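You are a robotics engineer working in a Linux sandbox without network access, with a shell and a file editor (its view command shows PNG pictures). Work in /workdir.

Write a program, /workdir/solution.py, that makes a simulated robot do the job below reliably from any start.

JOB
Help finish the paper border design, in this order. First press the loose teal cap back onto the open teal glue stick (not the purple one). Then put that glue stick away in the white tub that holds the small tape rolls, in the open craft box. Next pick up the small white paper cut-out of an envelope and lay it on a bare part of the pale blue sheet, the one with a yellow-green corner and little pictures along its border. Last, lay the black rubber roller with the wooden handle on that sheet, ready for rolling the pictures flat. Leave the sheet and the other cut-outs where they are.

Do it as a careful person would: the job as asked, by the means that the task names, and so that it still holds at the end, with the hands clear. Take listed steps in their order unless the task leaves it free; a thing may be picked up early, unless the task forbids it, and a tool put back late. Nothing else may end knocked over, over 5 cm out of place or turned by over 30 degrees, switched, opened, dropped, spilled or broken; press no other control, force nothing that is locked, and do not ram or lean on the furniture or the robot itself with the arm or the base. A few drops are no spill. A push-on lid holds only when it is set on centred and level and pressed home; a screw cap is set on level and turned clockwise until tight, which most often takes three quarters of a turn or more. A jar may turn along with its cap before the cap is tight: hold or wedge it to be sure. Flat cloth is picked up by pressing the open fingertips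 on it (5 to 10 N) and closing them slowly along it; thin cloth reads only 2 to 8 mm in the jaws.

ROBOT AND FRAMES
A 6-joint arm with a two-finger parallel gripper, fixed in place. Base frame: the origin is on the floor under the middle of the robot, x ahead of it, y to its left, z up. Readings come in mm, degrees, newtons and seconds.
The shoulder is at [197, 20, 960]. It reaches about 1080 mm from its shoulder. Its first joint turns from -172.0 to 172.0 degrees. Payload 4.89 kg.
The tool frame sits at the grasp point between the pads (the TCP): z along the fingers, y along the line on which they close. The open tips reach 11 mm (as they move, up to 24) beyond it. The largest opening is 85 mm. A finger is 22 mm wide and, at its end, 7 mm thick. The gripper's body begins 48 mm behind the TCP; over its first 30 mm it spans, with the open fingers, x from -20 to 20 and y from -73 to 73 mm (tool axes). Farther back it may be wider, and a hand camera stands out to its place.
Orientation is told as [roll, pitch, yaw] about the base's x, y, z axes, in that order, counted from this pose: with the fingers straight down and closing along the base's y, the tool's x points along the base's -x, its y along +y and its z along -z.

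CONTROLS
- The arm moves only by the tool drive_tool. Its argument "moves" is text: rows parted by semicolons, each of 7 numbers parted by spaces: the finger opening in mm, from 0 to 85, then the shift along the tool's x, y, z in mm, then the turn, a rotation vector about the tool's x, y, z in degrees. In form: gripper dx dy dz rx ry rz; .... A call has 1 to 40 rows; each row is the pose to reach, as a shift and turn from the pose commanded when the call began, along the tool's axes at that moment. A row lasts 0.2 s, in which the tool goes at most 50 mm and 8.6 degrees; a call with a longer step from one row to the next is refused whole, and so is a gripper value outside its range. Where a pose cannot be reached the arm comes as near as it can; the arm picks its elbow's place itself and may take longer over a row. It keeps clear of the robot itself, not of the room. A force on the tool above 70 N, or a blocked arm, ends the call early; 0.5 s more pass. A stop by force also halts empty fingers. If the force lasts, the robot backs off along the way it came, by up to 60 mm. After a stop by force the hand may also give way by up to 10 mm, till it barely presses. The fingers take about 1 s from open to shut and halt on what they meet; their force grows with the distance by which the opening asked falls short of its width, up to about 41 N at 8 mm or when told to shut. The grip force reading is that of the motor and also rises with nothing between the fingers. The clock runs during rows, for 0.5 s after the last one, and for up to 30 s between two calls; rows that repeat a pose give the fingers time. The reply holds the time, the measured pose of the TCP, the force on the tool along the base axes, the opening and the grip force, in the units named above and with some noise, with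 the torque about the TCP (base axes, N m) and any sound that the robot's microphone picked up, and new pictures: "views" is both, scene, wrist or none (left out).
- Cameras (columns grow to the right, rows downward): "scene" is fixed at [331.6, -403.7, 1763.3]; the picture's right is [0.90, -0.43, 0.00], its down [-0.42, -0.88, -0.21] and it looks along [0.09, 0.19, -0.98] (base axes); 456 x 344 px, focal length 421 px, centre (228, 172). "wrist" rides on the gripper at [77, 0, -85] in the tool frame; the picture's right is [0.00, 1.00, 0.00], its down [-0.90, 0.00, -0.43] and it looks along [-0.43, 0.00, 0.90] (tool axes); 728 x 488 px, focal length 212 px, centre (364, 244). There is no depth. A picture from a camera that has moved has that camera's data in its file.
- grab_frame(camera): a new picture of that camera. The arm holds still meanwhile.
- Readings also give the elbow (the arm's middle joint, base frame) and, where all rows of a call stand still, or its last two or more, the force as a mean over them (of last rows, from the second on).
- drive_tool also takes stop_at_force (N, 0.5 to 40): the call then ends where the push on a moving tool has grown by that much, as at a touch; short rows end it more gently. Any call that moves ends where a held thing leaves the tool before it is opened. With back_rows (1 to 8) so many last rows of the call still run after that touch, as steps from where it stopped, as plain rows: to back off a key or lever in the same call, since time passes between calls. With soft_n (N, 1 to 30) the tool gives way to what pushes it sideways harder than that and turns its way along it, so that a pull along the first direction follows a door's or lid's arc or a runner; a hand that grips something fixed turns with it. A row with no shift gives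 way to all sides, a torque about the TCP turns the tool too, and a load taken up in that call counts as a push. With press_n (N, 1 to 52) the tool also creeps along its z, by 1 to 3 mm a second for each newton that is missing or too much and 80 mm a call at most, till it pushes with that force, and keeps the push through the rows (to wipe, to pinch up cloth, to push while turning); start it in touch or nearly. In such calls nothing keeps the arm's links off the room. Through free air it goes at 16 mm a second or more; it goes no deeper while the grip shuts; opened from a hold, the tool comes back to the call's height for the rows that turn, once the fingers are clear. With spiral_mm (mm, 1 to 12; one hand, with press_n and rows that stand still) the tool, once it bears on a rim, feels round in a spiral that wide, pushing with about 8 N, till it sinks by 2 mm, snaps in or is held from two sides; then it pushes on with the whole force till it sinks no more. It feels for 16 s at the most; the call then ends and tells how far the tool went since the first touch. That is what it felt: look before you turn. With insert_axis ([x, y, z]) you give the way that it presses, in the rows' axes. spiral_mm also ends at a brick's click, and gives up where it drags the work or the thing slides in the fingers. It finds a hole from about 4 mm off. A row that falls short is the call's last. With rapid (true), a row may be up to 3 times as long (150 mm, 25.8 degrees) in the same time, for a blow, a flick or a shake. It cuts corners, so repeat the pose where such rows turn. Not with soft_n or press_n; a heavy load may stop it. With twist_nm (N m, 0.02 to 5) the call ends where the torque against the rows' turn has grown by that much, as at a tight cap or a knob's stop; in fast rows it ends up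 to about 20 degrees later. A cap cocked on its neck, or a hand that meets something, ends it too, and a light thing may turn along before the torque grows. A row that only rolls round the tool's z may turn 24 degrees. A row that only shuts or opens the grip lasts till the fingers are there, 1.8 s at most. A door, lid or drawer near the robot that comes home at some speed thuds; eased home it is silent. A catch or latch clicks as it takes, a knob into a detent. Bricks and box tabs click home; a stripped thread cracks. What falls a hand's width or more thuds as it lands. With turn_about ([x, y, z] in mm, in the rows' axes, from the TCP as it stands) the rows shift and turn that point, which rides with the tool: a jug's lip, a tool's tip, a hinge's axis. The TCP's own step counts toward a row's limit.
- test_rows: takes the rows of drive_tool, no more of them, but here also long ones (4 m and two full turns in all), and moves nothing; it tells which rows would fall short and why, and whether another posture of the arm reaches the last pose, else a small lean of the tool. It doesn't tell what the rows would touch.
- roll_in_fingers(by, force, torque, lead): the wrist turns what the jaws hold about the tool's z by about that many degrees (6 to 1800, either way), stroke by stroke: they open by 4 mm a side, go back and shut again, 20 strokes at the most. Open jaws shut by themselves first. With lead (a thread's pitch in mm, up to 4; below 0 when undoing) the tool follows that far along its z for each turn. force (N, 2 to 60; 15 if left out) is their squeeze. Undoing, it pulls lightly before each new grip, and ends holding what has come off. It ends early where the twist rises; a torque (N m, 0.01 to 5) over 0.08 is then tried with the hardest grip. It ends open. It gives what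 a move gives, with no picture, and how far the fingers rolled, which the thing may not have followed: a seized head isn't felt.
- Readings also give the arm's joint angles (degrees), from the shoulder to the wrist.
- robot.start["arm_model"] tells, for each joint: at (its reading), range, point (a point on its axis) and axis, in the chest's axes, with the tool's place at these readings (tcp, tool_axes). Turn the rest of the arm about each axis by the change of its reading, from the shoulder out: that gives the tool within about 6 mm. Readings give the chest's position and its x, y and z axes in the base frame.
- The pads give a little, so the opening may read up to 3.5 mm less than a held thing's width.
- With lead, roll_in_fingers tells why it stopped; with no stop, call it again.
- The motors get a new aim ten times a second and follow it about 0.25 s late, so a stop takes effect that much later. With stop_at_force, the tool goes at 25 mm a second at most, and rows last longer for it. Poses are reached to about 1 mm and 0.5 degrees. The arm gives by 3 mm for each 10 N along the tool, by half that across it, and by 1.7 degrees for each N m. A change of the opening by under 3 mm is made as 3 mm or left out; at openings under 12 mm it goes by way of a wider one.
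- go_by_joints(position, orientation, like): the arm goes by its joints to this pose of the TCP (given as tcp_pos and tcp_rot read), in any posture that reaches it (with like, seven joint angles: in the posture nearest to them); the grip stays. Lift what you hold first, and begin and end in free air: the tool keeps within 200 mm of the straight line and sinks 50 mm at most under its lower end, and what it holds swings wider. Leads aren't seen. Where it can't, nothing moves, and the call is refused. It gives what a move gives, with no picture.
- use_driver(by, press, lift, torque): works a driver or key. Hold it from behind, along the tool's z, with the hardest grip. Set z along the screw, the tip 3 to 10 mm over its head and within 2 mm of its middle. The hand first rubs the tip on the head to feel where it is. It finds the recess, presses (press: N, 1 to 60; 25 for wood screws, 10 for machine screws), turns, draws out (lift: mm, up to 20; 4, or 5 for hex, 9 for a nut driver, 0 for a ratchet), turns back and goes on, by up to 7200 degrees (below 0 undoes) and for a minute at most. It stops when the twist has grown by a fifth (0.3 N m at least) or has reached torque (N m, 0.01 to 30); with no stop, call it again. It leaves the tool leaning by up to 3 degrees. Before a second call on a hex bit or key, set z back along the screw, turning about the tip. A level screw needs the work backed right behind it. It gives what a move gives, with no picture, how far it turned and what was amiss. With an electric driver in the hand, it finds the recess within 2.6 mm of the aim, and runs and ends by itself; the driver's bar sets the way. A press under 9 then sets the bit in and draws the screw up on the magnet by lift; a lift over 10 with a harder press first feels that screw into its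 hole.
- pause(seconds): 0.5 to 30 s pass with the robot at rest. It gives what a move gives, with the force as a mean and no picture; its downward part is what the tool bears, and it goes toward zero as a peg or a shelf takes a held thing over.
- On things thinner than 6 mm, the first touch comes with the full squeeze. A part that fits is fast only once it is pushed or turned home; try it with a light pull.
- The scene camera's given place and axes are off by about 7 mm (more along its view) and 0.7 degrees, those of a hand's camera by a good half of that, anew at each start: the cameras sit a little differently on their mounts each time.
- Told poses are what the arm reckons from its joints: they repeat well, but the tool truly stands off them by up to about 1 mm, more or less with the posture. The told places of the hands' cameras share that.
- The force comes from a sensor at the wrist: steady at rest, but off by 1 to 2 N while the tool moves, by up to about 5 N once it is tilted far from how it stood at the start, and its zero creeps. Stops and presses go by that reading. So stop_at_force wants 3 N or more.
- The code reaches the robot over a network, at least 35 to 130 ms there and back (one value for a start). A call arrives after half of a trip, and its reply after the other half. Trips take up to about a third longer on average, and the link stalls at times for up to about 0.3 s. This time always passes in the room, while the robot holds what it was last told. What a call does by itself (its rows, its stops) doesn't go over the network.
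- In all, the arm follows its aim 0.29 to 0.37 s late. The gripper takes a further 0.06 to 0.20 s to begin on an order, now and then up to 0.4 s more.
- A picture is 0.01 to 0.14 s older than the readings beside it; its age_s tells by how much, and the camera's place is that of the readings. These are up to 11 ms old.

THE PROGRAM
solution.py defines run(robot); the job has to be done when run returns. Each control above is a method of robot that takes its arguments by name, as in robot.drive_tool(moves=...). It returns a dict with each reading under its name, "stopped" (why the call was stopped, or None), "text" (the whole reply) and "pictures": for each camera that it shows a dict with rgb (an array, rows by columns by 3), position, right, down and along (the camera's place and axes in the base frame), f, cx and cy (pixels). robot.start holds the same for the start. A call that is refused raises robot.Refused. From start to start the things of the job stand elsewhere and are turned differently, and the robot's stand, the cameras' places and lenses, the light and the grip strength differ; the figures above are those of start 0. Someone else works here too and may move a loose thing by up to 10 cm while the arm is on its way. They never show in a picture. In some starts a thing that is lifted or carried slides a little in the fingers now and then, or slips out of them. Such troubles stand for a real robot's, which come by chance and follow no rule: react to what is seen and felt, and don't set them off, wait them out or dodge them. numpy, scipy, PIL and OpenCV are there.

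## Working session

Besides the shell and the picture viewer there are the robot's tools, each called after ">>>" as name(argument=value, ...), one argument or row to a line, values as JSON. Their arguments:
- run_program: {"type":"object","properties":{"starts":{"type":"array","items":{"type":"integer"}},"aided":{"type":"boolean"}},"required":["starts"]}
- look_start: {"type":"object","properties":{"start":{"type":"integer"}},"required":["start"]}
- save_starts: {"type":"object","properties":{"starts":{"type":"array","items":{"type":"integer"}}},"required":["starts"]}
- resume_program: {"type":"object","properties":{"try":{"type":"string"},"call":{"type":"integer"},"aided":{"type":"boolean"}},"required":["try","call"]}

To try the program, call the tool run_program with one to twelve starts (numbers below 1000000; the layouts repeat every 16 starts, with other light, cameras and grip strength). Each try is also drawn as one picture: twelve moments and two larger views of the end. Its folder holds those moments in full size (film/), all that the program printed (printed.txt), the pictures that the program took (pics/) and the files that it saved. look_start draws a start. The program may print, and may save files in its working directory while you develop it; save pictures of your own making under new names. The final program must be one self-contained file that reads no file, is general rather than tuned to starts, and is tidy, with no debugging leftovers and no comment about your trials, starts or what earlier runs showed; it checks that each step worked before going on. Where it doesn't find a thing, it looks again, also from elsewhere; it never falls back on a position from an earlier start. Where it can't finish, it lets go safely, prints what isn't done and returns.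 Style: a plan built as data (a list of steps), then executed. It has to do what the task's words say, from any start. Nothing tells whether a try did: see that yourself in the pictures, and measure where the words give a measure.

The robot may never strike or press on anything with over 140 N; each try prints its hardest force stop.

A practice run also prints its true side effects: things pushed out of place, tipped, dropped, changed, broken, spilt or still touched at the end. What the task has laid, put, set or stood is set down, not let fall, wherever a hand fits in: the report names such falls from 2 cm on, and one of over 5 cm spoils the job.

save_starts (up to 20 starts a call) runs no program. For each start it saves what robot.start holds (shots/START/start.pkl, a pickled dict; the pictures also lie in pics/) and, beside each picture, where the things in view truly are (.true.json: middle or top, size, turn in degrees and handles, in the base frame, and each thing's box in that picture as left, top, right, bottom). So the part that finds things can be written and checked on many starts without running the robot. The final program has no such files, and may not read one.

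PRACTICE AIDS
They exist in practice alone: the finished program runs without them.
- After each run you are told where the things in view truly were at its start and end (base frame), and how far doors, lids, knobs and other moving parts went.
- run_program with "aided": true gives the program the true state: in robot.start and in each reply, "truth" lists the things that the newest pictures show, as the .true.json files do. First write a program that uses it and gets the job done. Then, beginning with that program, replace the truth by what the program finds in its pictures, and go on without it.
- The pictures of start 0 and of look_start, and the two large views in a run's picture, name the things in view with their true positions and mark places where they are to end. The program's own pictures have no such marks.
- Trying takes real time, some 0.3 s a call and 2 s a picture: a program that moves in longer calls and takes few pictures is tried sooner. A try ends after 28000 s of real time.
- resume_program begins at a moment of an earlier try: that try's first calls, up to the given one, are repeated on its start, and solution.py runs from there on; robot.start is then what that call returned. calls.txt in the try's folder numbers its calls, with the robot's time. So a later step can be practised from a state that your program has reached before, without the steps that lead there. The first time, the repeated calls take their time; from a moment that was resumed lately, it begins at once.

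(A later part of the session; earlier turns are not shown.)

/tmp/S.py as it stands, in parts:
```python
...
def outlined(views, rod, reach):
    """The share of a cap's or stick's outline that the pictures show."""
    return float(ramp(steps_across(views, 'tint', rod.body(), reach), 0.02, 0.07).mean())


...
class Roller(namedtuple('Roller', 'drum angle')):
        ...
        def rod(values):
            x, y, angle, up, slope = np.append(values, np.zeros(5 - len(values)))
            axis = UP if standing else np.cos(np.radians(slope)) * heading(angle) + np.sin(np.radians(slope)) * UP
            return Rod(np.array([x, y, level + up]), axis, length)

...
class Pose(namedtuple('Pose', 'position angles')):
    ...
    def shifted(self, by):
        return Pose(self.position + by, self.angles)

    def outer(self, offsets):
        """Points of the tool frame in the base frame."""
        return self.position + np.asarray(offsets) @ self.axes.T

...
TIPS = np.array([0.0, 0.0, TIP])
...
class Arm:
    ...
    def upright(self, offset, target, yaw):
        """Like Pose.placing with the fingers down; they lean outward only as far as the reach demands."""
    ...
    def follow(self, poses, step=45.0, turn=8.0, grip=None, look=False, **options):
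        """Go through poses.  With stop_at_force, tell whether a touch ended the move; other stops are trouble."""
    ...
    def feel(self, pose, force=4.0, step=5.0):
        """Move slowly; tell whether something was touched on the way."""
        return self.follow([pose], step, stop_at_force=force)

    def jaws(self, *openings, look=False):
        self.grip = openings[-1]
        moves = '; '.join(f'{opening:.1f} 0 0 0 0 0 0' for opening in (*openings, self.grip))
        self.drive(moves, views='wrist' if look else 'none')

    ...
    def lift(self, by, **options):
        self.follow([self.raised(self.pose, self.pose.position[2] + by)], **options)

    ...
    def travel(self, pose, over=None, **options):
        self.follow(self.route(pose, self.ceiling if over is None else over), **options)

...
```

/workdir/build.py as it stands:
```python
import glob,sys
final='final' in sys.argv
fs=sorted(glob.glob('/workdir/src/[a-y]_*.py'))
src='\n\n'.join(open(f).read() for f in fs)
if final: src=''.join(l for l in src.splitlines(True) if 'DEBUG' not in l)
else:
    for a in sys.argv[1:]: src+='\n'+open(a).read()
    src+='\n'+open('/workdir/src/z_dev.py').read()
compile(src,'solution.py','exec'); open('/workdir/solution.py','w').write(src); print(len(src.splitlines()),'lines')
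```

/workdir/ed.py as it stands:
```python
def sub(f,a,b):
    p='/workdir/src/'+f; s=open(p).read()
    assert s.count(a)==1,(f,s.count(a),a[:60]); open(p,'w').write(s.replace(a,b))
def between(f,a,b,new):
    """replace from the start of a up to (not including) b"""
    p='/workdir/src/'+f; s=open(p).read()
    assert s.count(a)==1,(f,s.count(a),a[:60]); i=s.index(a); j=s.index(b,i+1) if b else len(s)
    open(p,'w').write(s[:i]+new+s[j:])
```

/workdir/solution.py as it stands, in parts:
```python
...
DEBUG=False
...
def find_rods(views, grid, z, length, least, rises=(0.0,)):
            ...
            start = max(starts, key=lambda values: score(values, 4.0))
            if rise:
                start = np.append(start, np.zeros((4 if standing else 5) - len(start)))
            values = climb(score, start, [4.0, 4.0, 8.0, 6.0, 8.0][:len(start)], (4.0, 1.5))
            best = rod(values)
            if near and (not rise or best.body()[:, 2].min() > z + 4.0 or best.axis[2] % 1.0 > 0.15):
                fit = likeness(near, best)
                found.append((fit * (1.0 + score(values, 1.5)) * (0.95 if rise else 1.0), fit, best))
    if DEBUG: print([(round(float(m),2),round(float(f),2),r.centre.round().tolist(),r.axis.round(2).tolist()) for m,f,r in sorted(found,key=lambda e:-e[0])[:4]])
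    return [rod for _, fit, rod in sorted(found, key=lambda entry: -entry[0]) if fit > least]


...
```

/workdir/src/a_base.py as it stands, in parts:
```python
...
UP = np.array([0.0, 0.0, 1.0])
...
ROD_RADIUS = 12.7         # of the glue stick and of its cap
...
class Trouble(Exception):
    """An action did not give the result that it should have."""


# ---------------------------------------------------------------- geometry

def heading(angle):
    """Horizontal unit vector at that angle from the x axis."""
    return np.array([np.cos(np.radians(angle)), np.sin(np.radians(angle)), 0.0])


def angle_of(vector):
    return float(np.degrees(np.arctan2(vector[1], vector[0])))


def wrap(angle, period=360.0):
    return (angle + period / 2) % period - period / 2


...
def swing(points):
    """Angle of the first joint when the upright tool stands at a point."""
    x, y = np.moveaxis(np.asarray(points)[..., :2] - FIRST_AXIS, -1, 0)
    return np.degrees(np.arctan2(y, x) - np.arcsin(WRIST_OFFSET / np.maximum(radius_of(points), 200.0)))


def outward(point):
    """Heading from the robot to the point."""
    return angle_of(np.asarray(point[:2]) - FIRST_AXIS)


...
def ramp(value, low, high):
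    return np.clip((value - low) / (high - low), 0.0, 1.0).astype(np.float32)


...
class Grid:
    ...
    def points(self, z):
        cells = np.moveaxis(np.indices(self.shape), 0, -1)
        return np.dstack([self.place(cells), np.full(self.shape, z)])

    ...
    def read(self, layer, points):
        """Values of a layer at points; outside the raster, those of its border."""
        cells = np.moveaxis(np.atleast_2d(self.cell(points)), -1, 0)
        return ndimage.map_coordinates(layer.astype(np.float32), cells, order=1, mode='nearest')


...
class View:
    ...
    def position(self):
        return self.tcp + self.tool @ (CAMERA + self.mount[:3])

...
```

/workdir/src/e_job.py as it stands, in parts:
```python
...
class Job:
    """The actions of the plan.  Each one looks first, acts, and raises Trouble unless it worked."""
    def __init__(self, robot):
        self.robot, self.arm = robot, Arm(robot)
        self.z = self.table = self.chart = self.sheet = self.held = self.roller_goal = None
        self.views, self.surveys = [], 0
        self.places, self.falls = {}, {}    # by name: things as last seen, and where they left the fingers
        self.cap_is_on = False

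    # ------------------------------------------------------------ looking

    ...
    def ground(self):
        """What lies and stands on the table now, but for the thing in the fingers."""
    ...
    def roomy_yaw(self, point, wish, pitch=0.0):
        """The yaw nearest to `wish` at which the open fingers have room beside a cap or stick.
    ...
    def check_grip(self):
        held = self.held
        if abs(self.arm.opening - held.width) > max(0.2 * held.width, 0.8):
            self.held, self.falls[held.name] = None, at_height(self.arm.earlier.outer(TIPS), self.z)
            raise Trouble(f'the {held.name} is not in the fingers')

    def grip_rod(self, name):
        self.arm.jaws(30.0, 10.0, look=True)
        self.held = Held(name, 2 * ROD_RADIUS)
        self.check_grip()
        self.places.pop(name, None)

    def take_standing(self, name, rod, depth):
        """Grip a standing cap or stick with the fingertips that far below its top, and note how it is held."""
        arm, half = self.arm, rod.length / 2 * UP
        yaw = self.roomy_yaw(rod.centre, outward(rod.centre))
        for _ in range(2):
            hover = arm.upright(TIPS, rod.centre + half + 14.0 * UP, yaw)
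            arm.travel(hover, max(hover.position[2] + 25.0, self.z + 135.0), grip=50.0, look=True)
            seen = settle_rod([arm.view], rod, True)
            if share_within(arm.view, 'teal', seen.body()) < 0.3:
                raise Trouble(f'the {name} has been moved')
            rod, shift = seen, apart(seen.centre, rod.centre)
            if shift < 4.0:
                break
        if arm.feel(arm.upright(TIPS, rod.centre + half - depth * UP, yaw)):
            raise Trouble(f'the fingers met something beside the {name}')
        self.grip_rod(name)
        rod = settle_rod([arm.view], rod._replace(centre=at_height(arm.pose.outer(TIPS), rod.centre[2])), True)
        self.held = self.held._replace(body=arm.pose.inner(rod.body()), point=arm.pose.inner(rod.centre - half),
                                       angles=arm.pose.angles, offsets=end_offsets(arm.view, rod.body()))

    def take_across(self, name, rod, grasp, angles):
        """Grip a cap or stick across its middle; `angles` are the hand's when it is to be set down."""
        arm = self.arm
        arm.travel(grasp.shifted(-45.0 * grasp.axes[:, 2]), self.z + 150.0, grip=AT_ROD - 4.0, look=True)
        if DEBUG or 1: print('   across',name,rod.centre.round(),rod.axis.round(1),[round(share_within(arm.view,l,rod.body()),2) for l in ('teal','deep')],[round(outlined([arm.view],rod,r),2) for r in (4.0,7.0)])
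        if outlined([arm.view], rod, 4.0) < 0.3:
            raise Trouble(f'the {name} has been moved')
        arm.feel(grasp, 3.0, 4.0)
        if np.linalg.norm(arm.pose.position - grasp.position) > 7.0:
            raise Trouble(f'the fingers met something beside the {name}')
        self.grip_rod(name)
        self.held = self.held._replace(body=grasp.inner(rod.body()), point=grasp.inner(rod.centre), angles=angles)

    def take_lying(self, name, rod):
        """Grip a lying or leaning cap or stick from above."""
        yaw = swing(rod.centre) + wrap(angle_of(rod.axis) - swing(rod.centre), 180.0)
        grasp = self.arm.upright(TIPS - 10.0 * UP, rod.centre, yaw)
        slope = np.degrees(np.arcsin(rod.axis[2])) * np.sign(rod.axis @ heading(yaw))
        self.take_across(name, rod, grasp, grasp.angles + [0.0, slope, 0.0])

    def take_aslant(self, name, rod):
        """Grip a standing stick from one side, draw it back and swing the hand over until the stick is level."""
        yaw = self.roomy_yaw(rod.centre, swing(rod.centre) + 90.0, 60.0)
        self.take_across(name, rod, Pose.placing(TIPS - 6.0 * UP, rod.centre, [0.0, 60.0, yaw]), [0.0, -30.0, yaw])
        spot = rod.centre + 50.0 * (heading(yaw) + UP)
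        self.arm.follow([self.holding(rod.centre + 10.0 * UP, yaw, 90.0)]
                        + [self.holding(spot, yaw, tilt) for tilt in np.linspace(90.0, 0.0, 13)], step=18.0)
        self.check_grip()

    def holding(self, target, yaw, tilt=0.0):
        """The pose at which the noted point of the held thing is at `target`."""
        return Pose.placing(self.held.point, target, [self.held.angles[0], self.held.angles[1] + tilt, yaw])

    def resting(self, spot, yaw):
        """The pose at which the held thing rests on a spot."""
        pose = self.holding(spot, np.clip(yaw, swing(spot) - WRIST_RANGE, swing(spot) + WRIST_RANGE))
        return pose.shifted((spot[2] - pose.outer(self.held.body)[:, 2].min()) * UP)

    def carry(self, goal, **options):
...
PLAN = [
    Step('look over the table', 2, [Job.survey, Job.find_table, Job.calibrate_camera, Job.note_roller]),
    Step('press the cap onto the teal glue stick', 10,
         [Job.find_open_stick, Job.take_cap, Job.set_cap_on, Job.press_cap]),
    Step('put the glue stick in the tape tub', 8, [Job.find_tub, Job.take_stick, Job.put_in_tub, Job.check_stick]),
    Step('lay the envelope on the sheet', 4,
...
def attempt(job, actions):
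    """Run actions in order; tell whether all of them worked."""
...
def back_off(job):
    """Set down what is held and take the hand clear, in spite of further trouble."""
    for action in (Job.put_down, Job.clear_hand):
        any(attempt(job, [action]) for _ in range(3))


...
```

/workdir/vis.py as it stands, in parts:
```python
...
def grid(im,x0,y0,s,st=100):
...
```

View /workdir/v/a.png

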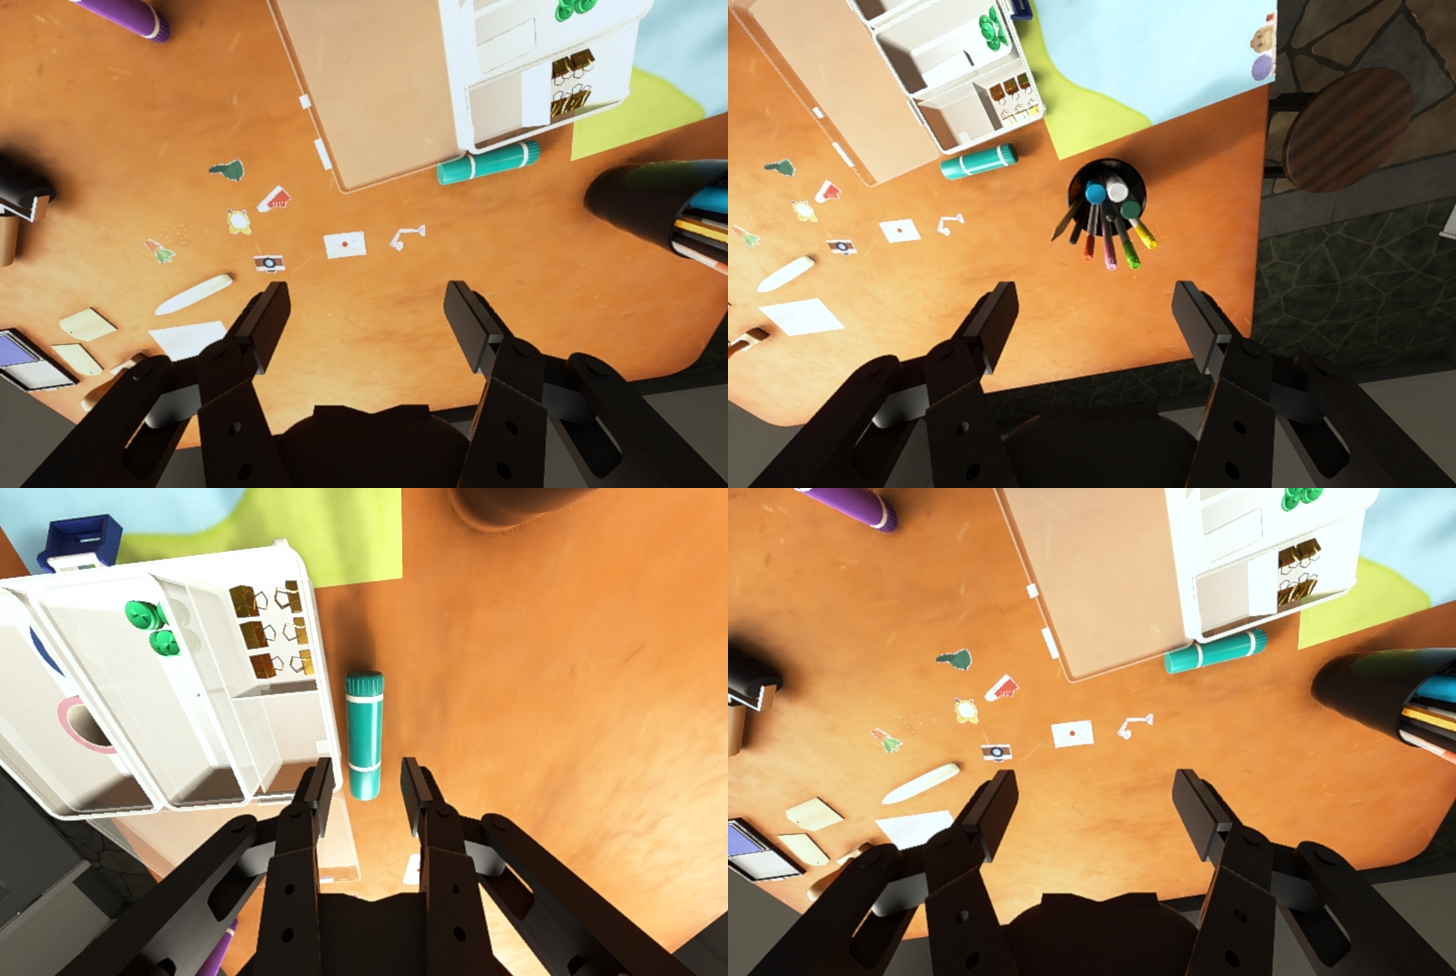

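```bash
cd /workdir && cat src/d_plan.py; cat t_route.py | head -40; cat dev.py
```

```text
# ---------------------------------------------------------------- planning

LOW = 30.0                # how high things are carried over the open table
OVERHANG = 18.5           # how far the envelope is slid over the table's edge
FINGER_BACK = 10.0        # how far behind the envelope's middle the sliding fingertips rest


def survey_points(scene, z, parts):
    """Points spread over the part of the table that the scene picture shows within the arm's reach."""
    rgb = np.asarray(scene['rgb'], np.float32)
    excess = blur(rgb[..., 0] - rgb[..., 2], 1.5)
    warm = largest_part(opened(excess > 0.6 * np.percentile(excess, 97), 4))
    rows, cols = np.nonzero(cv2.fillConvexPoly(np.zeros(warm.shape, np.uint8),
                                               cv2.convexHull(cv2.findNonZero(np.uint8(warm))), 1))
    flat = np.stack([(cols - scene['cx']) / scene['f'], (rows - scene['cy']) / scene['f'], np.ones(len(rows))], 1)
    rays = flat @ np.array([scene[name] for name in ('right', 'down', 'along')])
    places = np.asarray(scene['position']) + rays * (z - scene['position'][2]) / rays[:, 2:]
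    offsets = places[:, :2] - FIRST_AXIS
    radius, bearing = np.linalg.norm(offsets, axis=1), np.degrees(np.arctan2(offsets[:, 1], offsets[:, 0]))
    near = (radius > 300.0) & (radius < 950.0) & (np.abs(bearing) < 100.0)
    low, high = np.percentile(bearing[near], [3, 97])
    points = []
    for k, middle in enumerate(np.linspace(low + 6.0, high - 10.0, parts)):
        radii = radius[near][np.argsort(np.abs(bearing[near] - middle))[:1500]]
        inner = np.percentile(radii, 3) + 70.0
        pair = [at_height(FIRST_AXIS, z) + r * heading(middle) for r in (min(inner, 640.0), 770.0)]
        points += pair[::-1] if k % 2 else pair
    return points


def hand_room(chart, distance, poses, balls=HAND):
    """The least horizontal gap between the hand, at any of some poses, and what a distance map measures from."""
    return min((chart.grid.read(distance, pose.outer(balls[:, :3])) - balls[:, 3]).min() for pose in poses)


class Ground:
    """What a carried thing has to pass over, and what it and the hand have to keep away from."""

    def __init__(self, chart, clutter, bulky, tall):
        self.chart, self.read = chart, chart.grid.read
        self.scraps, self.bulky, self.tall, self.towers = map(chart.distance, (clutter, bulky, tall, chart.towers))

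    def room(self, places, angles, load):
        """The least gap from the load and the hand to what is as high as they are, when carried low over places."""
        turned = Pose(np.zeros(3), angles)
        points, balls = turned.outer(load), turned.outer(HAND[:, :3])
        gaps = [self.read(self.tall, places[..., None, :] + points).min(-1)]
        for ball, radius in zip(balls, HAND[:, 3]):
            over_sticks = ball[2] - radius - points[:, 2].min() + LOW > CAPPED_HEIGHT + TUB_FLOOR
            gaps.append(self.read(self.towers if over_sticks else self.tall, places + ball) - radius)
        return np.min(gaps, 0)

    def tolls(self, places, angles, load):
        turned = Pose(np.zeros(3), angles)
        points = places[..., None, :] + turned.outer(load)
        scraps, bulky = (self.read(near, points).min(-1) for near in (self.scraps, self.bulky))
        inside, room = self.chart.table.inside(points).min(-1), self.room(places, angles, load)
        awkward = ~wrist_allows(angles[2], places) | (radius_of(places - HAND_LENGTH * turned.axes[:, 2]) > 900.0)
        return (1.0 + 0.3 * ramp(scraps, 10.0, 0.0) + 15.0 * ramp(bulky, 20.0, 0.0) + 20.0 * ramp(inside, 50.0, 0.0) ** 2
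                + 100.0 * ramp(room, 25.0, 0.0) ** 2 + 1000.0 * (awkward | (room < 0.0) | (inside < -30.0)))

    def route(self, start, goal, load):
        """Poses from one pose to another that keep a load low and over the open table, where a fall does no harm."""
        step, turn = 12.0, goal.angles[2] - start.angles[2]
        margin = 100.0 + 0.5 * apart(start.position, goal.position)
        low = np.minimum(start.position, goal.position) - margin
        grid = Grid(start.position - step * np.round((start.position - low) / step),
                    np.maximum(start.position, goal.position) + margin, step)
        turns = np.arange(min(round(turn / 10.0), 0) - 9, max(round(turn / 10.0), 0) + 10) * 10.0
        tolls = np.array([self.tolls(grid.points(0.0), start.angles + angle * UP, load) for angle in turns])
        first, last = ((np.abs(turns - angle).argmin(), *np.round(grid.cell(pose.position)).astype(int))
                       for pose, angle in ((start, 0.0), (goal, turn)))
        goals = np.zeros(tolls.shape, bool)
        goals[last] = True
        cells = cheapest_way(tolls, first, goals)[1]
        rows = smoothed(np.column_stack([grid.place(cells[:, 1:]), turns[cells[:, 0]]]), 3)[1:-1]
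        way = [start] + [Pose(at_height(row, 0.0), start.angles + row[2] * UP) for row in rows] + [goal]
        return self.at_carrying_height(way, load)

    def at_carrying_height(self, way, load):
        """The poses set so that the load clears what lies under it; beside tall things it does not sink."""
        outlines = [pose.outer(load) for pose in way]
        bottoms = np.array([points[:, 2].min() for points in outlines]) - self.chart.z
        heights = [TUB_RIM + 16.0 if self.read(self.bulky, points).min() < 8.0 else LOW for points in outlines]
        crowded = np.array([self.room(pose.position[None], pose.angles, load)[0] < 8.0 for pose in way])
        heights = ndimage.maximum_filter1d(np.maximum(heights, crowded * bottoms[0]), 3)
        return [pose.shifted(by * UP) for pose, by in zip(way, heights - bottoms)]


def smoothed(way, stride):
    """Some rows of a chain of rows, after rounding its corners; both ends stay."""
    way = ndimage.uniform_filter1d(np.pad(way, ((2, 2), (0, 0)), 'edge'), 5, axis=0, mode='nearest')
    return np.vstack([way[:-1:stride], way[-1:]])


def plan_slide(chart, table, envelope, flat, tall):
    """Poses of the shut fingertips that slide the envelope lengthwise partly over the table's edge.

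    `flat` and `tall` are distance maps of what the envelope and what the hand have to keep clear of.
    """
    step = 5.0
    foot = envelope.centre - table.beyond(envelope.centre) * heading(table.edge.angle)
    low = np.minimum(envelope.centre, foot) - 150.0
    low = envelope.centre - step * np.round((envelope.centre - low) / step)
    grid = Grid(low, np.maximum(envelope.centre, foot) + 150.0, step)
    places, start = grid.points(chart.z), tuple(np.round(grid.cell(envelope.centre)).astype(int))
    aim = OVERHANG - ENVELOPE_LENGTH / 2
    beyond = table.beyond(places)

    def hand(centre, lead, yaw):
        return Pose.placing(TIPS, centre - FINGER_BACK * heading(lead), [0.0, 0.0, yaw])

    def toll(lead, yaw):
        border = rectangle(np.zeros(3), lead, ENVELOPE_LENGTH, ENVELOPE_WIDTH, 4)
        gap = chart.grid.read(flat, places[:, :, None] + border).min(-1)
        balls = hand(np.zeros(3), lead, yaw).outer(HAND[:, :3])
        room = (chart.grid.read(tall, places[:, :, None] + balls) - HAND[:, 3]).min(-1)
        return (1.0 + 40.0 * np.exp(-np.maximum(gap, -6.0) / 4.0) + 300.0 * np.exp(-np.maximum(room, -12.0) / 4.0)
                + 1e4 * (beyond > max(aim + step, table.beyond(envelope.centre) + step)))

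    best = (np.inf, None)
    for lead, side in itertools.product((envelope.angle, envelope.angle + 180.0), (-90.0, 90.0)):
        turn = wrap(table.edge.angle - lead)
        yaw = swing(foot) + wrap(lead + turn + side - swing(foot)) - turn
        if abs(turn) > 125.0 or not (wrist_allows(yaw, envelope.centre) and wrist_allows(yaw + turn, foot)):
            continue
        turns = np.linspace(0.0, turn, 2 + int(abs(turn) / 10.0))
        tolls = np.array([toll(lead + angle, yaw + angle) for angle in turns])
        goals = np.zeros(tolls.shape, bool)
        goals[-1] = np.abs(beyond - aim) <= step / 2
        cost, cells = cheapest_way(tolls, (0, *start), goals)
        if cost < best[0]:
            way = np.column_stack([grid.place(cells[:, 1:]), turns[cells[:, 0]]])
            way[-1, :2] += (aim - table.beyond(at_height(way[-1], 0.0))) * heading(table.edge.angle)[:2]
            best = (cost, [hand(at_height(row, chart.z), lead + row[2], yaw + row[2]) for row in smoothed(way, 2)])
    if best[1] is None:
        raise Trouble('there is no way to slide the envelope to the edge')
    return best[1]


def cheapest_way(tolls, start, goals):
    """The cheapest chain of cells (layer, row, column) from `start` to one of the goal cells."""
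    index = np.arange(tolls.size, dtype=np.int32).reshape(tolls.shape)
    sources, targets, weights = [], [], []
    for move in (move for move in itertools.product((-1, 0, 1), repeat=3) if move > (0, 0, 0)):
        here, there = (tuple(slice(max(sign * d, 0), size + min(sign * d, 0)) for d, size in zip(move, tolls.shape))
                       for sign in (-1, 1))
        sources.append(index[here].ravel())
        targets.append(index[there].ravel())
        weights.append(np.linalg.norm(move) * (tolls[here] + tolls[there]).ravel() / 2)
    graph = coo_matrix((np.concatenate(weights), (np.concatenate(sources), np.concatenate(targets))),
                       (tolls.size, tolls.size))
    costs, before = dijkstra(graph.tocsr(), False, index[start], return_predecessors=True)
    ends = index[goals]
    chain = [ends[(costs[ends] + 10.0 * tolls.ravel()[ends]).argmin()]]
    while before[chain[-1]] >= 0:
        chain.append(before[chain[-1]])
    return costs[chain[0]], np.column_stack(np.unravel_index(chain[::-1], tolls.shape))


def roller_places(chart, room, tall):
    """Ways to lay the roller on the bare sheet: the rollers, their footprints and the room round each."""
    cells = chart.grid.points(chart.z + DRUM_RADIUS)[::2, ::2][room[::2, ::2] > 15.0]
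    rollers, prints, gaps = [], [], []
    for angle in range(0, 360, 10):
        shape = Roller(np.zeros(3), angle)
        footprints = cells[:, None] + shape.footprint()
        gap = chart.grid.read(room, footprints).min(1)
        gap = np.minimum(gap, chart.grid.read(tall, cells + shape.spine(HANDLE_START + 13.0)) - 110.0)
        for k in np.argsort(-gap)[:60]:
            rollers.append(Roller(cells[k], angle))
            prints.append(footprints[k])
            gaps.append(gap[k])
    return rollers, np.array(prints), np.array(gaps)


def gaps_beside(prints, gaps, spot):
    """The room round each roller when the envelope lies at that spot."""
    reach = np.hypot(ENVELOPE_LENGTH, ENVELOPE_WIDTH) / 2
    return np.minimum(gaps, np.linalg.norm((prints - spot)[..., :2], axis=-1).min(1) - reach)
from dev import *
import json
class R: pass
ims=[]
for run,d in list(surveys())[:9]:
    r=R(); r.start=d['start']; job=S.Job(r); job.arm.mount[:]=d['mount']; job.views,job.z=d['views'],d['z']; z=job.z; o=d['o']
    t0=time.time(); job.draw_chart(); job.note_roller(); job.find_sheet(); ch=job.chart; ro=job.places['roller']
    job.places['envelope']=S.Flat(job.sheet.spot,0); job.places['glue stick']=S.Rod(o+[501,-138,805],S.UP,96.)
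    grasp,goal,turn=job.plan_roller(ro); load=grasp.inner(ro.footprint()); end=S.Pose.placing(grasp.inner(ro.drum),goal.drum,grasp.angles+turn*S.UP)
    cl=ch.clutter&~ch.covered(ro.footprint(),10.)&(job.sheet.room<-4)
    G=S.Ground(ch,cl,S.opened(cl,10),ch.tall|ch.covered(job.places['glue stick'].body(),4.))
    t1=time.time(); way=G.route(grasp,end,load)
    print(run,round(t1-t0,1),round(time.time()-t1,1),len(way),grasp.angles.round(),round(turn),round(sum(S.apart(a.position,b.position) for a,b in zip(way,way[1:]))),''.join('.' if p.outer(load)[:,2].min()<z+40 else 'b' for p in way), round(S.hand_room(ch,G.tall,way)), all(job.arm.reaches(p) for p in way))
    g=S.Grid(o[:2]+(380,-860),o[:2]+(1000,270),2.0); P=g.points(z)
    im=np.full(P.shape[:2]+(3,),(220,170,110),np.uint8)
    for m,c in ((G.scraps,(150,220,150)),(G.bulky,(60,160,60)),(G.tall,(255,0,0))): im[ch.grid.read(m,P)<0]=c
    im[ch.grid.read(ch.top,P)<.5]=60; im[ch.grid.read(job.sheet.room,P)>0]=(200,220,255)
    for p in [grasp]+way[2::3]+way[-1:]:
        q=p.outer(load)
        for part in (q[:12],q[12:]): cv2.polylines(im,[np.int32(g.cell(part)[:,::-1])],True,(0,0,0),1)
        c=g.cell(p.outer(S.CAMERA)); cv2.circle(im,(int(c[1]),int(c[0])),2,(0,0,255),-1)
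    ims.append(im)
show('v/a.png',ims,2,.9)
import pickle, numpy as np, cv2, glob, time, sys, types
def module():
    src=''.join(open(f).read()+'\n\n' for f in sorted(glob.glob('/workdir/src/[a-y]_*.py')))
    m=types.ModuleType('S'); open('/tmp/S.py','w').write(src); exec(compile(src,'/tmp/S.py','exec'),m.__dict__); return m
S=module()
STARTS=[1,2,4,7,9,10,13,14]
def things(l):
    t=l.get('truth') or []; return t['things'] if isinstance(t,dict) else t
def data(s,cal=True):
    L=pickle.load(open(f'/workdir/runs/012_start{s}/log.pkl','rb')); mount=np.zeros(6); V={}; T={}
    for l in L:
        if l.get('pictures'): V.setdefault(l['tag'],[]).append(S.View(l,mount))
        if l['tag']=='touch': T['touch']=l
        for t in things(l): T.setdefault(t['name'],[]); T[t['name']]+=[t] if t not in T[t['name']] else []
    o=np.array(T['envelope cut-out'][0]['centre'])-[715,-304,750]; o[2]=0
    if cal: mount[:]=pickle.load(open('/workdir/v/mounts.pkl','rb'))[s]
    return V,T,o,mount
def show(out,ims,cols,sc=1):
    r=[]
    for im in ims:
        im=np.nan_to_num(np.asarray(im))
        if im.dtype!=np.uint8: im=np.clip(im*255,0,255).astype(np.uint8)
        if im.ndim==2: im=np.dstack([im]*3)
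        r.append(cv2.resize(im,None,fx=sc,fy=sc,interpolation=cv2.INTER_CUBIC if sc>1 else cv2.INTER_AREA) if sc!=1 else im)
    H=max(i.shape[0] for i in r)+2;W=max(i.shape[1] for i in r)+2
    o=np.full((-(-len(r)//cols)*H,cols*W,3),90,np.uint8)
    for k,i in enumerate(r): o[k//cols*H:k//cols*H+i.shape[0],k%cols*W:k%cols*W+i.shape[1]]=i
    cv2.imwrite(out,o[...,::-1])
def surveys():
    for run,d in pickle.load(open('/workdir/v/surveys.pkl','rb')).items():
        d['views']=[S.View(r,d['mount']) for r in d['replies']]; yield run,d
```

```bash
cd /workdir && cat dev_flip.py dev_once.py; cat lg.py; sed -n 60,70p runs/027_start4/calls.txt | cut -c1-200; cat ed.py
```

```text
DEBUG=False
def TR(arm,name,near=None):
    t=arm.reply.get('truth') or []; t=t['things'] if isinstance(t,dict) else t
    t=[x for x in t if x['name']==name]
    if near is not None: t.sort(key=lambda x:np.linalg.norm(np.array(x['centre'])-near))
    return t[0] if t else None
def DEV_RUN(robot):
    job=Job(robot); arm=job.arm
    attempt(job,PLAN[0].actions); z=job.z
    cap=job.locate_rod('cap',CAP_HEIGHT)
    side=1
    for k in range(8):
        across=heading(swing(cap.centre)+90)
        cap=cap._replace(axis=-UP if cap.standing else cap.axis*np.sign(cap.axis@across)*(-1 if k<4 else 1))
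        try:
            if k==0: job.bring_to_open('cap',cap); cap=job.locate_rod('cap',CAP_HEIGHT)._replace(axis=-UP)
            job.tip_over('cap',cap)
        except Trouble as e: print(e); back_off(job)
        cap=job.locate_rod('cap',CAP_HEIGHT)
        t=TR(arm,'glue stick cap',cap.centre); print(k,cap.centre.round(1),cap.axis.round(2),t['centre'],t['yaw'],t['tilt'],round(arm.reply['clock']))

PLAN=[s._replace(tries=min(s.tries,2)) for s in PLAN]
DEBUG=False
import pickle,sys,numpy as np
def load(run): return pickle.load(open(f'/workdir/runs/{run}/log.pkl','rb'))
if __name__=='__main__':
    L=load(sys.argv[1]); a=int(sys.argv[2]) if len(sys.argv)>2 else 0; b=int(sys.argv[3]) if len(sys.argv)>3 else len(L)
    for i,(n,k,r,who) in list(enumerate(L))[a:b]:
        if isinstance(r,str): print(i,n,'REFUSED',r[:100]); continue
        if n=='test_rows': print(i,n,r['text'][:80]); continue
        ex={x:y for x,y in k.items() if x not in('moves','views')}
        oth={x:r[x] for x in r if x not in ('clock','tcp_pos','tcp_rot','force','ft_torque','opening','finger_force','joint angles','elbow','chest position','chest axes','stopped','text','pictures','truth','arm_model','mean force') and not x.startswith(('joints allow','stopped in'))}
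        print(i,f"{r['clock']:.0f}s",np.round(r['tcp_pos'],1).tolist(),np.round(r['tcp_rot']).astype(int).tolist(),'F',np.round(r['force']).astype(int).tolist(),'o',r['opening'],'g',round(r['finger_force']),'P' if r.get('pictures') else '',(r.get('stopped') or '')[:50],ex or '',str(oth)[:90] if oth else '',who[:40])
60 188.6 s drive_tool
61 193.9 s drive_tool
62 197.1 s drive_tool
63 202.7 s drive_tool
64 204.3 s drive_tool
65 206.6 s drive_tool
66 211.1 s drive_tool
67 214.2 s drive_tool
68 219.9 s drive_tool
69 221.4 s drive_tool
70 223.7 s drive_tool
def sub(f,a,b):
    p='/workdir/src/'+f; s=open(p).read()
    assert s.count(a)==1,(f,s.count(a),a[:60]); open(p,'w').write(s.replace(a,b))
def between(f,a,b,new):
    """replace from the start of a up to (not including) b"""
    p='/workdir/src/'+f; s=open(p).read()
    assert s.count(a)==1,(f,s.count(a),a[:60]); i=s.index(a); j=s.index(b,i+1) if b else len(s)
    open(p,'w').write(s[:i]+new+s[j:])
```

```bash
cd /workdir && cat > e1.py <<'E'
from ed import *
sub('d_plan.py',"""    def __init__(self, chart, clutter, bulky, tall):
        self.chart, self.read = chart, chart.grid.read
""","""    def __init__(self, chart, clutter, bulky, tall):
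        self.chart, self.read = chart, chart.grid.read
        self.bulky_toll = 15.0
""")
sub('d_plan.py',"""        return (1.0 + 0.3 * ramp(scraps, 10.0, 0.0) + 15.0 * ramp(bulky, 20.0, 0.0) + 20.0 * ramp(inside, 50.0, 0.0) ** 2
                + 100.0 * ramp(room, 25.0, 0.0) ** 2 + 1000.0 * (awkward | (room < 0.0) | (inside < -30.0)))
""","""        return (1.0 + 0.3 * ramp(scraps, 10.0, 0.0) + bulky_toll * ramp(bulky, 20.0, 0.0)
                + 20.0 * ramp(inside, 50.0, 0.0) ** 2 + 100.0 * ramp(room, 25.0, 0.0) ** 2
                + 1000.0 * (awkward | (room < 0.0) | (inside < -30.0)))
""")
sub('d_plan.py',"""        self.bulky_toll = 15.0
""","")
sub('d_plan.py',"def tolls(self, places, angles, load):","def tolls(self, places, angles, load, bulky_toll):")
sub('d_plan.py',"""        tolls = np.array([self.tolls(grid.points(0.0), start.angles + angle * UP, load) for angle in turns])
""","""        bulky_toll = 15.0 if self.read(self.bulky, goal.outer(load)).max() > 0.0 else 0.3    # unless it is to go there
        tolls = np.array([self.tolls(grid.points(0.0), start.angles + angle * UP, load, bulky_toll) for angle in turns])
""")
between('e_job.py',"    def take_lying(self","    def take_aslant(self",'''    def take_lying(self, name, rod):
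        """Grip a lying or leaning cap or stick from above; if the fingers have no room, shift it for the next try."""
        yaw = swing(rod.centre) + wrap(angle_of(rod.axis) - swing(rod.centre), 180.0)
        grasp = self.arm.upright(TIPS - 10.0 * UP, rod.centre, yaw)
        slope = np.degrees(np.arcsin(rod.axis[2])) * np.sign(rod.axis @ heading(yaw))
        try:
            self.take_across(name, rod, grasp, grasp.angles + [0.0, slope, 0.0])
        except Snag:
            self.drag_free(rod, yaw)
            raise

    def drag_free(self, rod, yaw):
        """Set the nearly shut fingertips astride a lying rod and drag it sideways, toward the more open side."""
        arm, bulky = self.arm, self.ground().bulky
        sides = sorted((heading(yaw + 90), heading(yaw - 90)),
                       key=lambda side: self.chart.grid.read(bulky, rod.centre + 30.0 * side)[0], reverse=True)
        side = sides[self.snags // 2 % 2]
        pose = arm.upright(TIPS, rod.centre + (ROD_RADIUS - 2.0) * UP, yaw)
        arm.travel(pose.shifted(40.0 * UP), pose.position[2] + 40.0, grip=12.0, step=15.0)
        arm.jaws(12.0)
        if arm.feel(pose.shifted(-6.0 * UP), 3.0, 3.0) and arm.pose.position[2] < pose.position[2] + 6.0:
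            arm.follow([arm.pose.shifted(24.0 * side)], step=3.0, press_n=3.0, stop_at_force=6.0)
        arm.lift(40.0, step=10.0)

''')
sub('e_job.py',"""        if np.linalg.norm(arm.pose.position - grasp.position) > 7.0:
            raise Trouble(f'the fingers met something beside the {name}')""","""        if np.linalg.norm(arm.pose.position - grasp.position) > 7.0:
            self.snagged(name)""")
sub('e_job.py',"""        if arm.feel(arm.upright(TIPS, rod.centre + half - depth * UP, yaw)):
            raise Trouble(f'the fingers met something beside the {name}')""","""        if arm.feel(arm.upright(TIPS, rod.centre + half - depth * UP, yaw)):
            self.snagged(name)""")
sub('e_job.py',"""        yaw = self.roomy_yaw(rod.centre, outward(rod.centre))
""","""        yaw = self.roomy_yaw(rod.centre, outward(rod.centre) + wrap(70.0 * self.snags, 180.0))
""")
sub('e_job.py',"""    def grip_rod(self, name):""","""    def snagged(self, name):
        self.snags += 1
        raise Snag(f'the fingers met something beside the {name}')

    def grip_rod(self, name):""")
sub('e_job.py',"""        self.check_grip()
        self.places.pop(name, None)
""","""        self.check_grip()
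        self.places.pop(name, None)
        self.snags = 0
""")
sub('e_job.py',"""        self.cap_is_on = False

    # ---""","""        self.snags = 0                      # how often in a row the fingers found no room beside a thing
        self.cap_is_on = False

    # ---""")
sub('e_job.py',"side = sides[self.snags // 2 % 2]","side = sides[self.snags % 3 == 0]")
sub('e_job.py',"outlined([arm.view], rod, 4.0) < 0.3","outlined([arm.view], rod, 4.0) < 0.55")
sub('a_base.py',"""    \"\"\"An action did not give the result that it should have.\"\"\"
""","""    \"\"\"An action did not give the result that it should have.\"\"\"


class Snag(Trouble):
    \"\"\"The fingers found no room beside a thing.\"\"\"
""")
E
python3 e1.py && cat > dev_resume.py <<'E'
# resume after the cap is on: fresh survey, then the tub step
def DEV_RUN(robot):
    robot.start=dict(robot.start); robot.start['pictures']=robot.grab_frame(camera='scene')['pictures']
    job=Job(robot); job.cap_is_on=True; job.arm.ceiling=1100.
    attempt(job,PLAN[0].actions); job.falls['glue stick']=np.array(FALL)
    for _ in range(6):
        if attempt(job,PLAN[2].actions): print('ok'); break
        back_off(job)
FALL=[630.,-170.,750.]
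E
python3 build.py dev_resume.py
```

```text
2068 lines
```

>>> resume_program(
  try="027_start4",
  call=65,
)

```text
start 4: the program ran to its end; ended at 382 s after 52 calls; force stops 0; side effects: none; picture: runs/028_start4/film.png
truly, at the start (base frame, mm): glue stick middle [535.0, -405.0, 796.0], turned -90.0 degrees; tape tub middle [533.0, -147.0, 777.0], turned -86.0 degrees; envelope cut-out middle [765.0, -354.0, 750.0], its own corners [[752.0, -327.0, 750.0], [745.0, -378.0, 751.0], [778.0, -383.0, 751.0], [785.0, -331.0, 750.0]], 100% lying open; border sheet middle [613.0, 56.0, 750.0], its own corners [[496.0, 188.0, 750.0], [514.0, -91.0, 750.0], [730.0, -76.0, 750.0], [712.0, 202.0, 750.0]], 100% lying open; rubber roller middle [624.0, -743.0, 762.0], turned 124.0 degrees; glue stick cap middle [512.0, -455.0, 832.0], turned -90.0 degrees; glue stick paste middle [535.0, -405.0, 797.0], slid to -0.0 (shut 0.0, open 48.0); box lid middle [598.0, -278.0, 769.0], turned to 188.0 degrees (shut 0.0, open 188.0); paper tape roll middle [525.0, -157.0, 765.0], turned -90.0 degrees; glue stick middle [512.0, -455.0, 796.0], turned -90.0 degrees; button tub middle [601.0, -143.0, 777.0], turned -86.0 degrees; eraser middle [612.0, -165.0, 763.0], turned -82.0 degrees; compartment box middle [588.0, -143.0, 770.0], turned -86.0 degrees; paper tape roll middle [541.0, -109.0, 765.0], turned -90.0 degrees; glue stick wheel middle [535.0, -405.0, 756.0], turned to -0.0 degrees (shut 0.0, open 2880.0); button middle [589.0, -107.0, 762.0], turned -150.0 degrees
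truly, at the end (base frame, mm): glue stick middle [533.0, -145.0, 785.0], turned -176.0 degrees; tape tub middle [532.0, -147.0, 777.0], turned -86.0 degrees; envelope cut-out middle [765.0, -354.0, 750.0], its own corners [[752.0, -327.0, 750.0], [745.0, -378.0, 751.0], [778.0, -383.0, 751.0], [785.0, -331.0, 750.0]], 100% lying open; border sheet middle [613.0, 56.0, 750.0], its own corners [[496.0, 188.0, 750.0], [514.0, -91.0, 750.0], [730.0, -76.0, 750.0], [712.0, 202.0, 750.0]], 100% lying open; rubber roller middle [624.0, -743.0, 762.0], turned 124.0 degrees; glue stick cap middle [535.0, -181.0, 785.0], turned 3.0 degrees; paper tape roll middle [524.0, -156.0, 765.0], turned -90.0 degrees; box lid middle [596.0, -278.0, 769.0], turned to 188.0 degrees (shut 0.0, open 188.0); glue stick wheel middle [530.0, -105.0, 785.0], turned to -0.0 degrees (shut 0.0, open 2880.0); button tub middle [600.0, -143.0, 777.0], turned -86.0 degrees; eraser middle [610.0, -165.0, 763.0], turned -82.0 degrees; compartment box middle [587.0, -143.0, 770.0], turned -86.0 degrees; paper tape roll middle [540.0, -109.0, 765.0], turned -90.0 degrees; button middle [588.0, -107.0, 762.0], turned -150.0 degrees; button middle [580.0, -108.0, 759.0], turned 10.0 degrees; button middle [596.0, -107.0, 759.0], turned 60.0 degrees
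truly, parts that move: glue stick paste slides from 0 (shut) to 48 (open) mm: -0 at the start, -0 to -0 on the way, 0 at the end; box lid turns from 0 (shut) to 188 (open) degrees: 188 at the start, 188 to 188 on the way, 188 at the end; glue stick wheel turns from 0 (shut) to 2880 (open) degrees: -0 at the start, -0 to -0 on the way, -0 at the end; glue stick wheel turns from 0 (shut) to 2880 (open) degrees: -0 at the start, -0 to -0 on the way, -0 at the end; roller drum turns from 0 (shut) to 360 (open) degrees: 2.9 at the start, 2.9 to 2.9 on the way, 2.9 at the end; glue stick wheel turns from 0 (shut) to 2880 (open) degrees: -0 at the start, -0 to -0 on the way, 0 at the end; binder clip jaw turns from 0 (shut) to 35 (open) degrees: -0 at the start, -0 to -0 on the way, -0 at the end; binder clip jaw turns from 0 (shut) to 35 (open) degrees: -0 at the start, -0 to -0 on the way, -0 at the end
   across glue stick [ 705. -177.  761.] [0. 1. 0.] [0.83, 0.84] [1.0, 1.0]
Trouble: the fingers met something beside the glue stick.
   across glue stick [ 706. -177.  761.] [0. 1. 0.] [0.83, 0.83] [1.0, 1.0]
Trouble: the fingers met something beside the glue stick.
   across glue stick [ 720. -178.  761.] [0. 1. 0.] [0.79, 0.82] [1.0, 1.0]
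ok
```

```bash
cd /workdir && python3 lg.py 028_start4 21 53 | cut -c1-200
```

```text
21 292s [705.1, -176.2, 835.6] [0, 0, -91] F [0, 0, 0] o 11.6 g 0     drag_free<take_lying<take_stick<DEV_RUN
22 293s [705.1, -176.2, 835.8] [0, 0, -91] F [0, 0, 0] o 11.6 g 0     jaws<drag_free<take_lying<take_stick<DEV
23 296s [705.1, -177.7, 795.8] [0, 0, -91] F [0, 0, 1] o 11.6 g 0  stopped in row 16: the force on the tool changed b {'stop_at_force': 3.0}  feel<drag_free<take_lying<take_stick<DEV
24 298s [709.8, -177.9, 796.8] [0, 0, -91] F [0, 0, 1] o 11.6 g 0  stopped in row 4: the force on the tool changed by {'press_n': 3.0, 'stop_at_force': 6.0}  drag_free<take_lying<take_stick<DEV_RUN
25 299s [709.6, -177.7, 836.5] [0, 0, -91] F [0, 0, 0] o 11.6 g 0     lift<drag_free<take_lying<take_stick<DEV
26 301s [709.6, -177.7, 836.5] [0, 0, -91] F [0, 0, 0] o 29.6 g 0     jaws<clear_hand<<genexpr><back_off<DEV_R
27 303s [709.4, -177.3, 984.0] [0, 0, -91] F [0, 0, 0] o 29.6 g 0     clear_hand<<genexpr><back_off<DEV_RUN
28 307s [744.9, -57.3, 983.7] [0, 0, -17] F [0, 0, 0] o 85.3 g 0 P    look<look_about<close_look<locate<locate
29 310s [663.0, -327.0, 923.5] [0, 0, -17] F [0, 0, 0] o 85.3 g 0 P    look<look_about<close_look<locate<locate
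30 314s [743.1, -332.4, 923.8] [0, 0, -16] F [0, 0, 0] o 85.3 g 0 P    look<look_about<close_look<locate<locate
31 317s [816.1, -62.9, 983.0] [0, 0, -15] F [-1, 0, 0] o 85.3 g 0 P    look<look_about<close_look<locate<locate
32 324s [705.4, -177.2, 820.1] [0, 0, -92] F [0, 0, 0] o 40.0 g 0 P    take_across<take_lying<take_stick<DEV_RU
33 325s [705.6, -177.2, 811.4] [0, 0, -92] F [0, -1, 1] o 40.0 g 0  stopped in row 5: the force on the tool changed by {'stop_at_force': 3.0}  feel<take_across<take_lying<take_stick<D
34 331s [705.5, -176.8, 836.4] [0, 0, -92] F [0, 0, 0] o 11.9 g 0     drag_free<take_lying<take_stick<DEV_RUN
35 332s [705.4, -176.8, 836.5] [0, 0, -92] F [0, 0, 0] o 11.9 g 0     jaws<drag_free<take_lying<take_stick<DEV
36 336s [705.5, -177.5, 795.8] [0, 0, -92] F [0, 0, 1] o 11.9 g 0  stopped in row 16: the force on the tool changed b {'stop_at_force': 3.0}  feel<drag_free<take_lying<take_stick<DEV
37 338s [729.9, -179.2, 798.5] [0, 0, -92] F [0, 0, 0] o 11.9 g 0   {'press_n': 3.0, 'stop_at_force': 6.0}  drag_free<take_lying<take_stick<DEV_RUN
38 340s [729.7, -178.5, 837.2] [0, 0, -92] F [0, 0, 0] o 11.9 g 0     lift<drag_free<take_lying<take_stick<DEV
39 341s [729.7, -178.6, 837.2] [0, 0, -92] F [0, 0, 0] o 29.9 g 0     jaws<clear_hand<<genexpr><back_off<DEV_R
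40 344s [729.1, -178.2, 983.9] [0, 0, -92] F [0, 0, 0] o 29.9 g 0     clear_hand<<genexpr><back_off<DEV_RUN
41 348s [743.3, -57.9, 983.8] [0, 0, -17] F [0, 0, 0] o 84.7 g 0 P    look<look_about<close_look<locate<locate
42 351s [665.0, -326.9, 923.7] [0, 0, -17] F [0, 0, 0] o 84.7 g 0 P    look<look_about<close_look<locate<locate
43 355s [757.4, -333.1, 923.5] [0, 0, -15] F [-1, 0, 0] o 84.7 g 0 P    look<look_about<close_look<locate<locate
44 358s [831.2, -64.2, 985.1] [0, 0, -15] F [0, 0, 0] o 84.7 g 0 P    look<look_about<close_look<locate<locate
45 364s [720.4, -179.0, 820.6] [0, 0, -91] F [0, 0, 1] o 39.7 g 0 P    take_across<take_lying<take_stick<DEV_RU
46 368s [719.4, -178.6, 775.2] [0, 0, -91] F [1, 0, 0] o 39.7 g 0   {'stop_at_force': 3.0}  feel<take_across<take_lying<take_stick<D
47 369s [719.3, -178.6, 775.2] [0, 0, -91] F [-1, 0, 0] o 24.4 g 38 P    jaws<grip_rod<take_across<take_lying<tak
48 374s [533.8, -146.4, 840.9] [0, 0, -86] F [0, 0, 0] o 24.4 g 38     carry<put_in_tub<DEV_RUN
49 377s [533.3, -147.2, 797.8] [0, 0, -86] F [0, 0, 2] o 24.4 g 38  stopped in row 12: the force on the tool changed b {'stop_at_force': 3.0}  feel<lower<put_in_tub<DEV_RUN
50 378s [533.3, -147.2, 797.8] [0, 0, -86] F [0, 0, 0] o 35.7 g 0     jaws<let_go<put_in_tub<DEV_RUN
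51 380s [533.0, -147.1, 842.5] [0, 0, -86] F [0, 0, 0] o 36.0 g 0     let_go<put_in_tub<DEV_RUN
52 382s [538.6, -224.5, 913.7] [0, 0, -86] F [0, 0, 0] o 85.3 g 0 P    look<check_stick<DEV_RUN
```

```bash
cd /workdir && cat > e1.py <<'E'
from ed import *
sub('e_job.py',"arm.follow([arm.pose.shifted(24.0 * side)], step=3.0, press_n=3.0, stop_at_force=6.0)","arm.follow([arm.pose.shifted(28.0 * side)], step=3.0, press_n=3.0, stop_at_force=10.0)")
sub('e_job.py',"if DEBUG or 1: print","if DEBUG: print")
E
python3 e1.py; python3 build.py final; awk 'length>120{print FILENAME": "FNR": "length}' src/[a-e]*.py; python3 -m pyflakes solution.py 2>&1 | head; python3 - <<'E'
import re,ast
s=open('/workdir/solution.py').read(); t=ast.parse(s)
names=set()
for n in ast.walk(t):
    if isinstance(n,(ast.FunctionDef,ast.ClassDef)): names.add(n.name)
    if isinstance(n,ast.Name) and isinstance(n.ctx,ast.Store): names.add(n.id)
    if isinstance(n,ast.Attribute) and isinstance(n.ctx,ast.Store): names.add(n.attr)
for n in sorted(names):
    if len(re.findall(r'\b'+n+r'\b',s))<2: print('unused',n)
E
```

```text
2033 lines
src/b_see.py: 123: 122
src/b_see.py: 161: 161
src/b_see.py: 208: 128
src/b_see.py: 296: 131
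src/b_see.py: 321: 121
src/e_job.py: 173: 121
src/e_job.py: 216: 207
src/e_job.py: 546: 127
src/e_job.py: 670: 123
python3.13: No module named pyflakes
```

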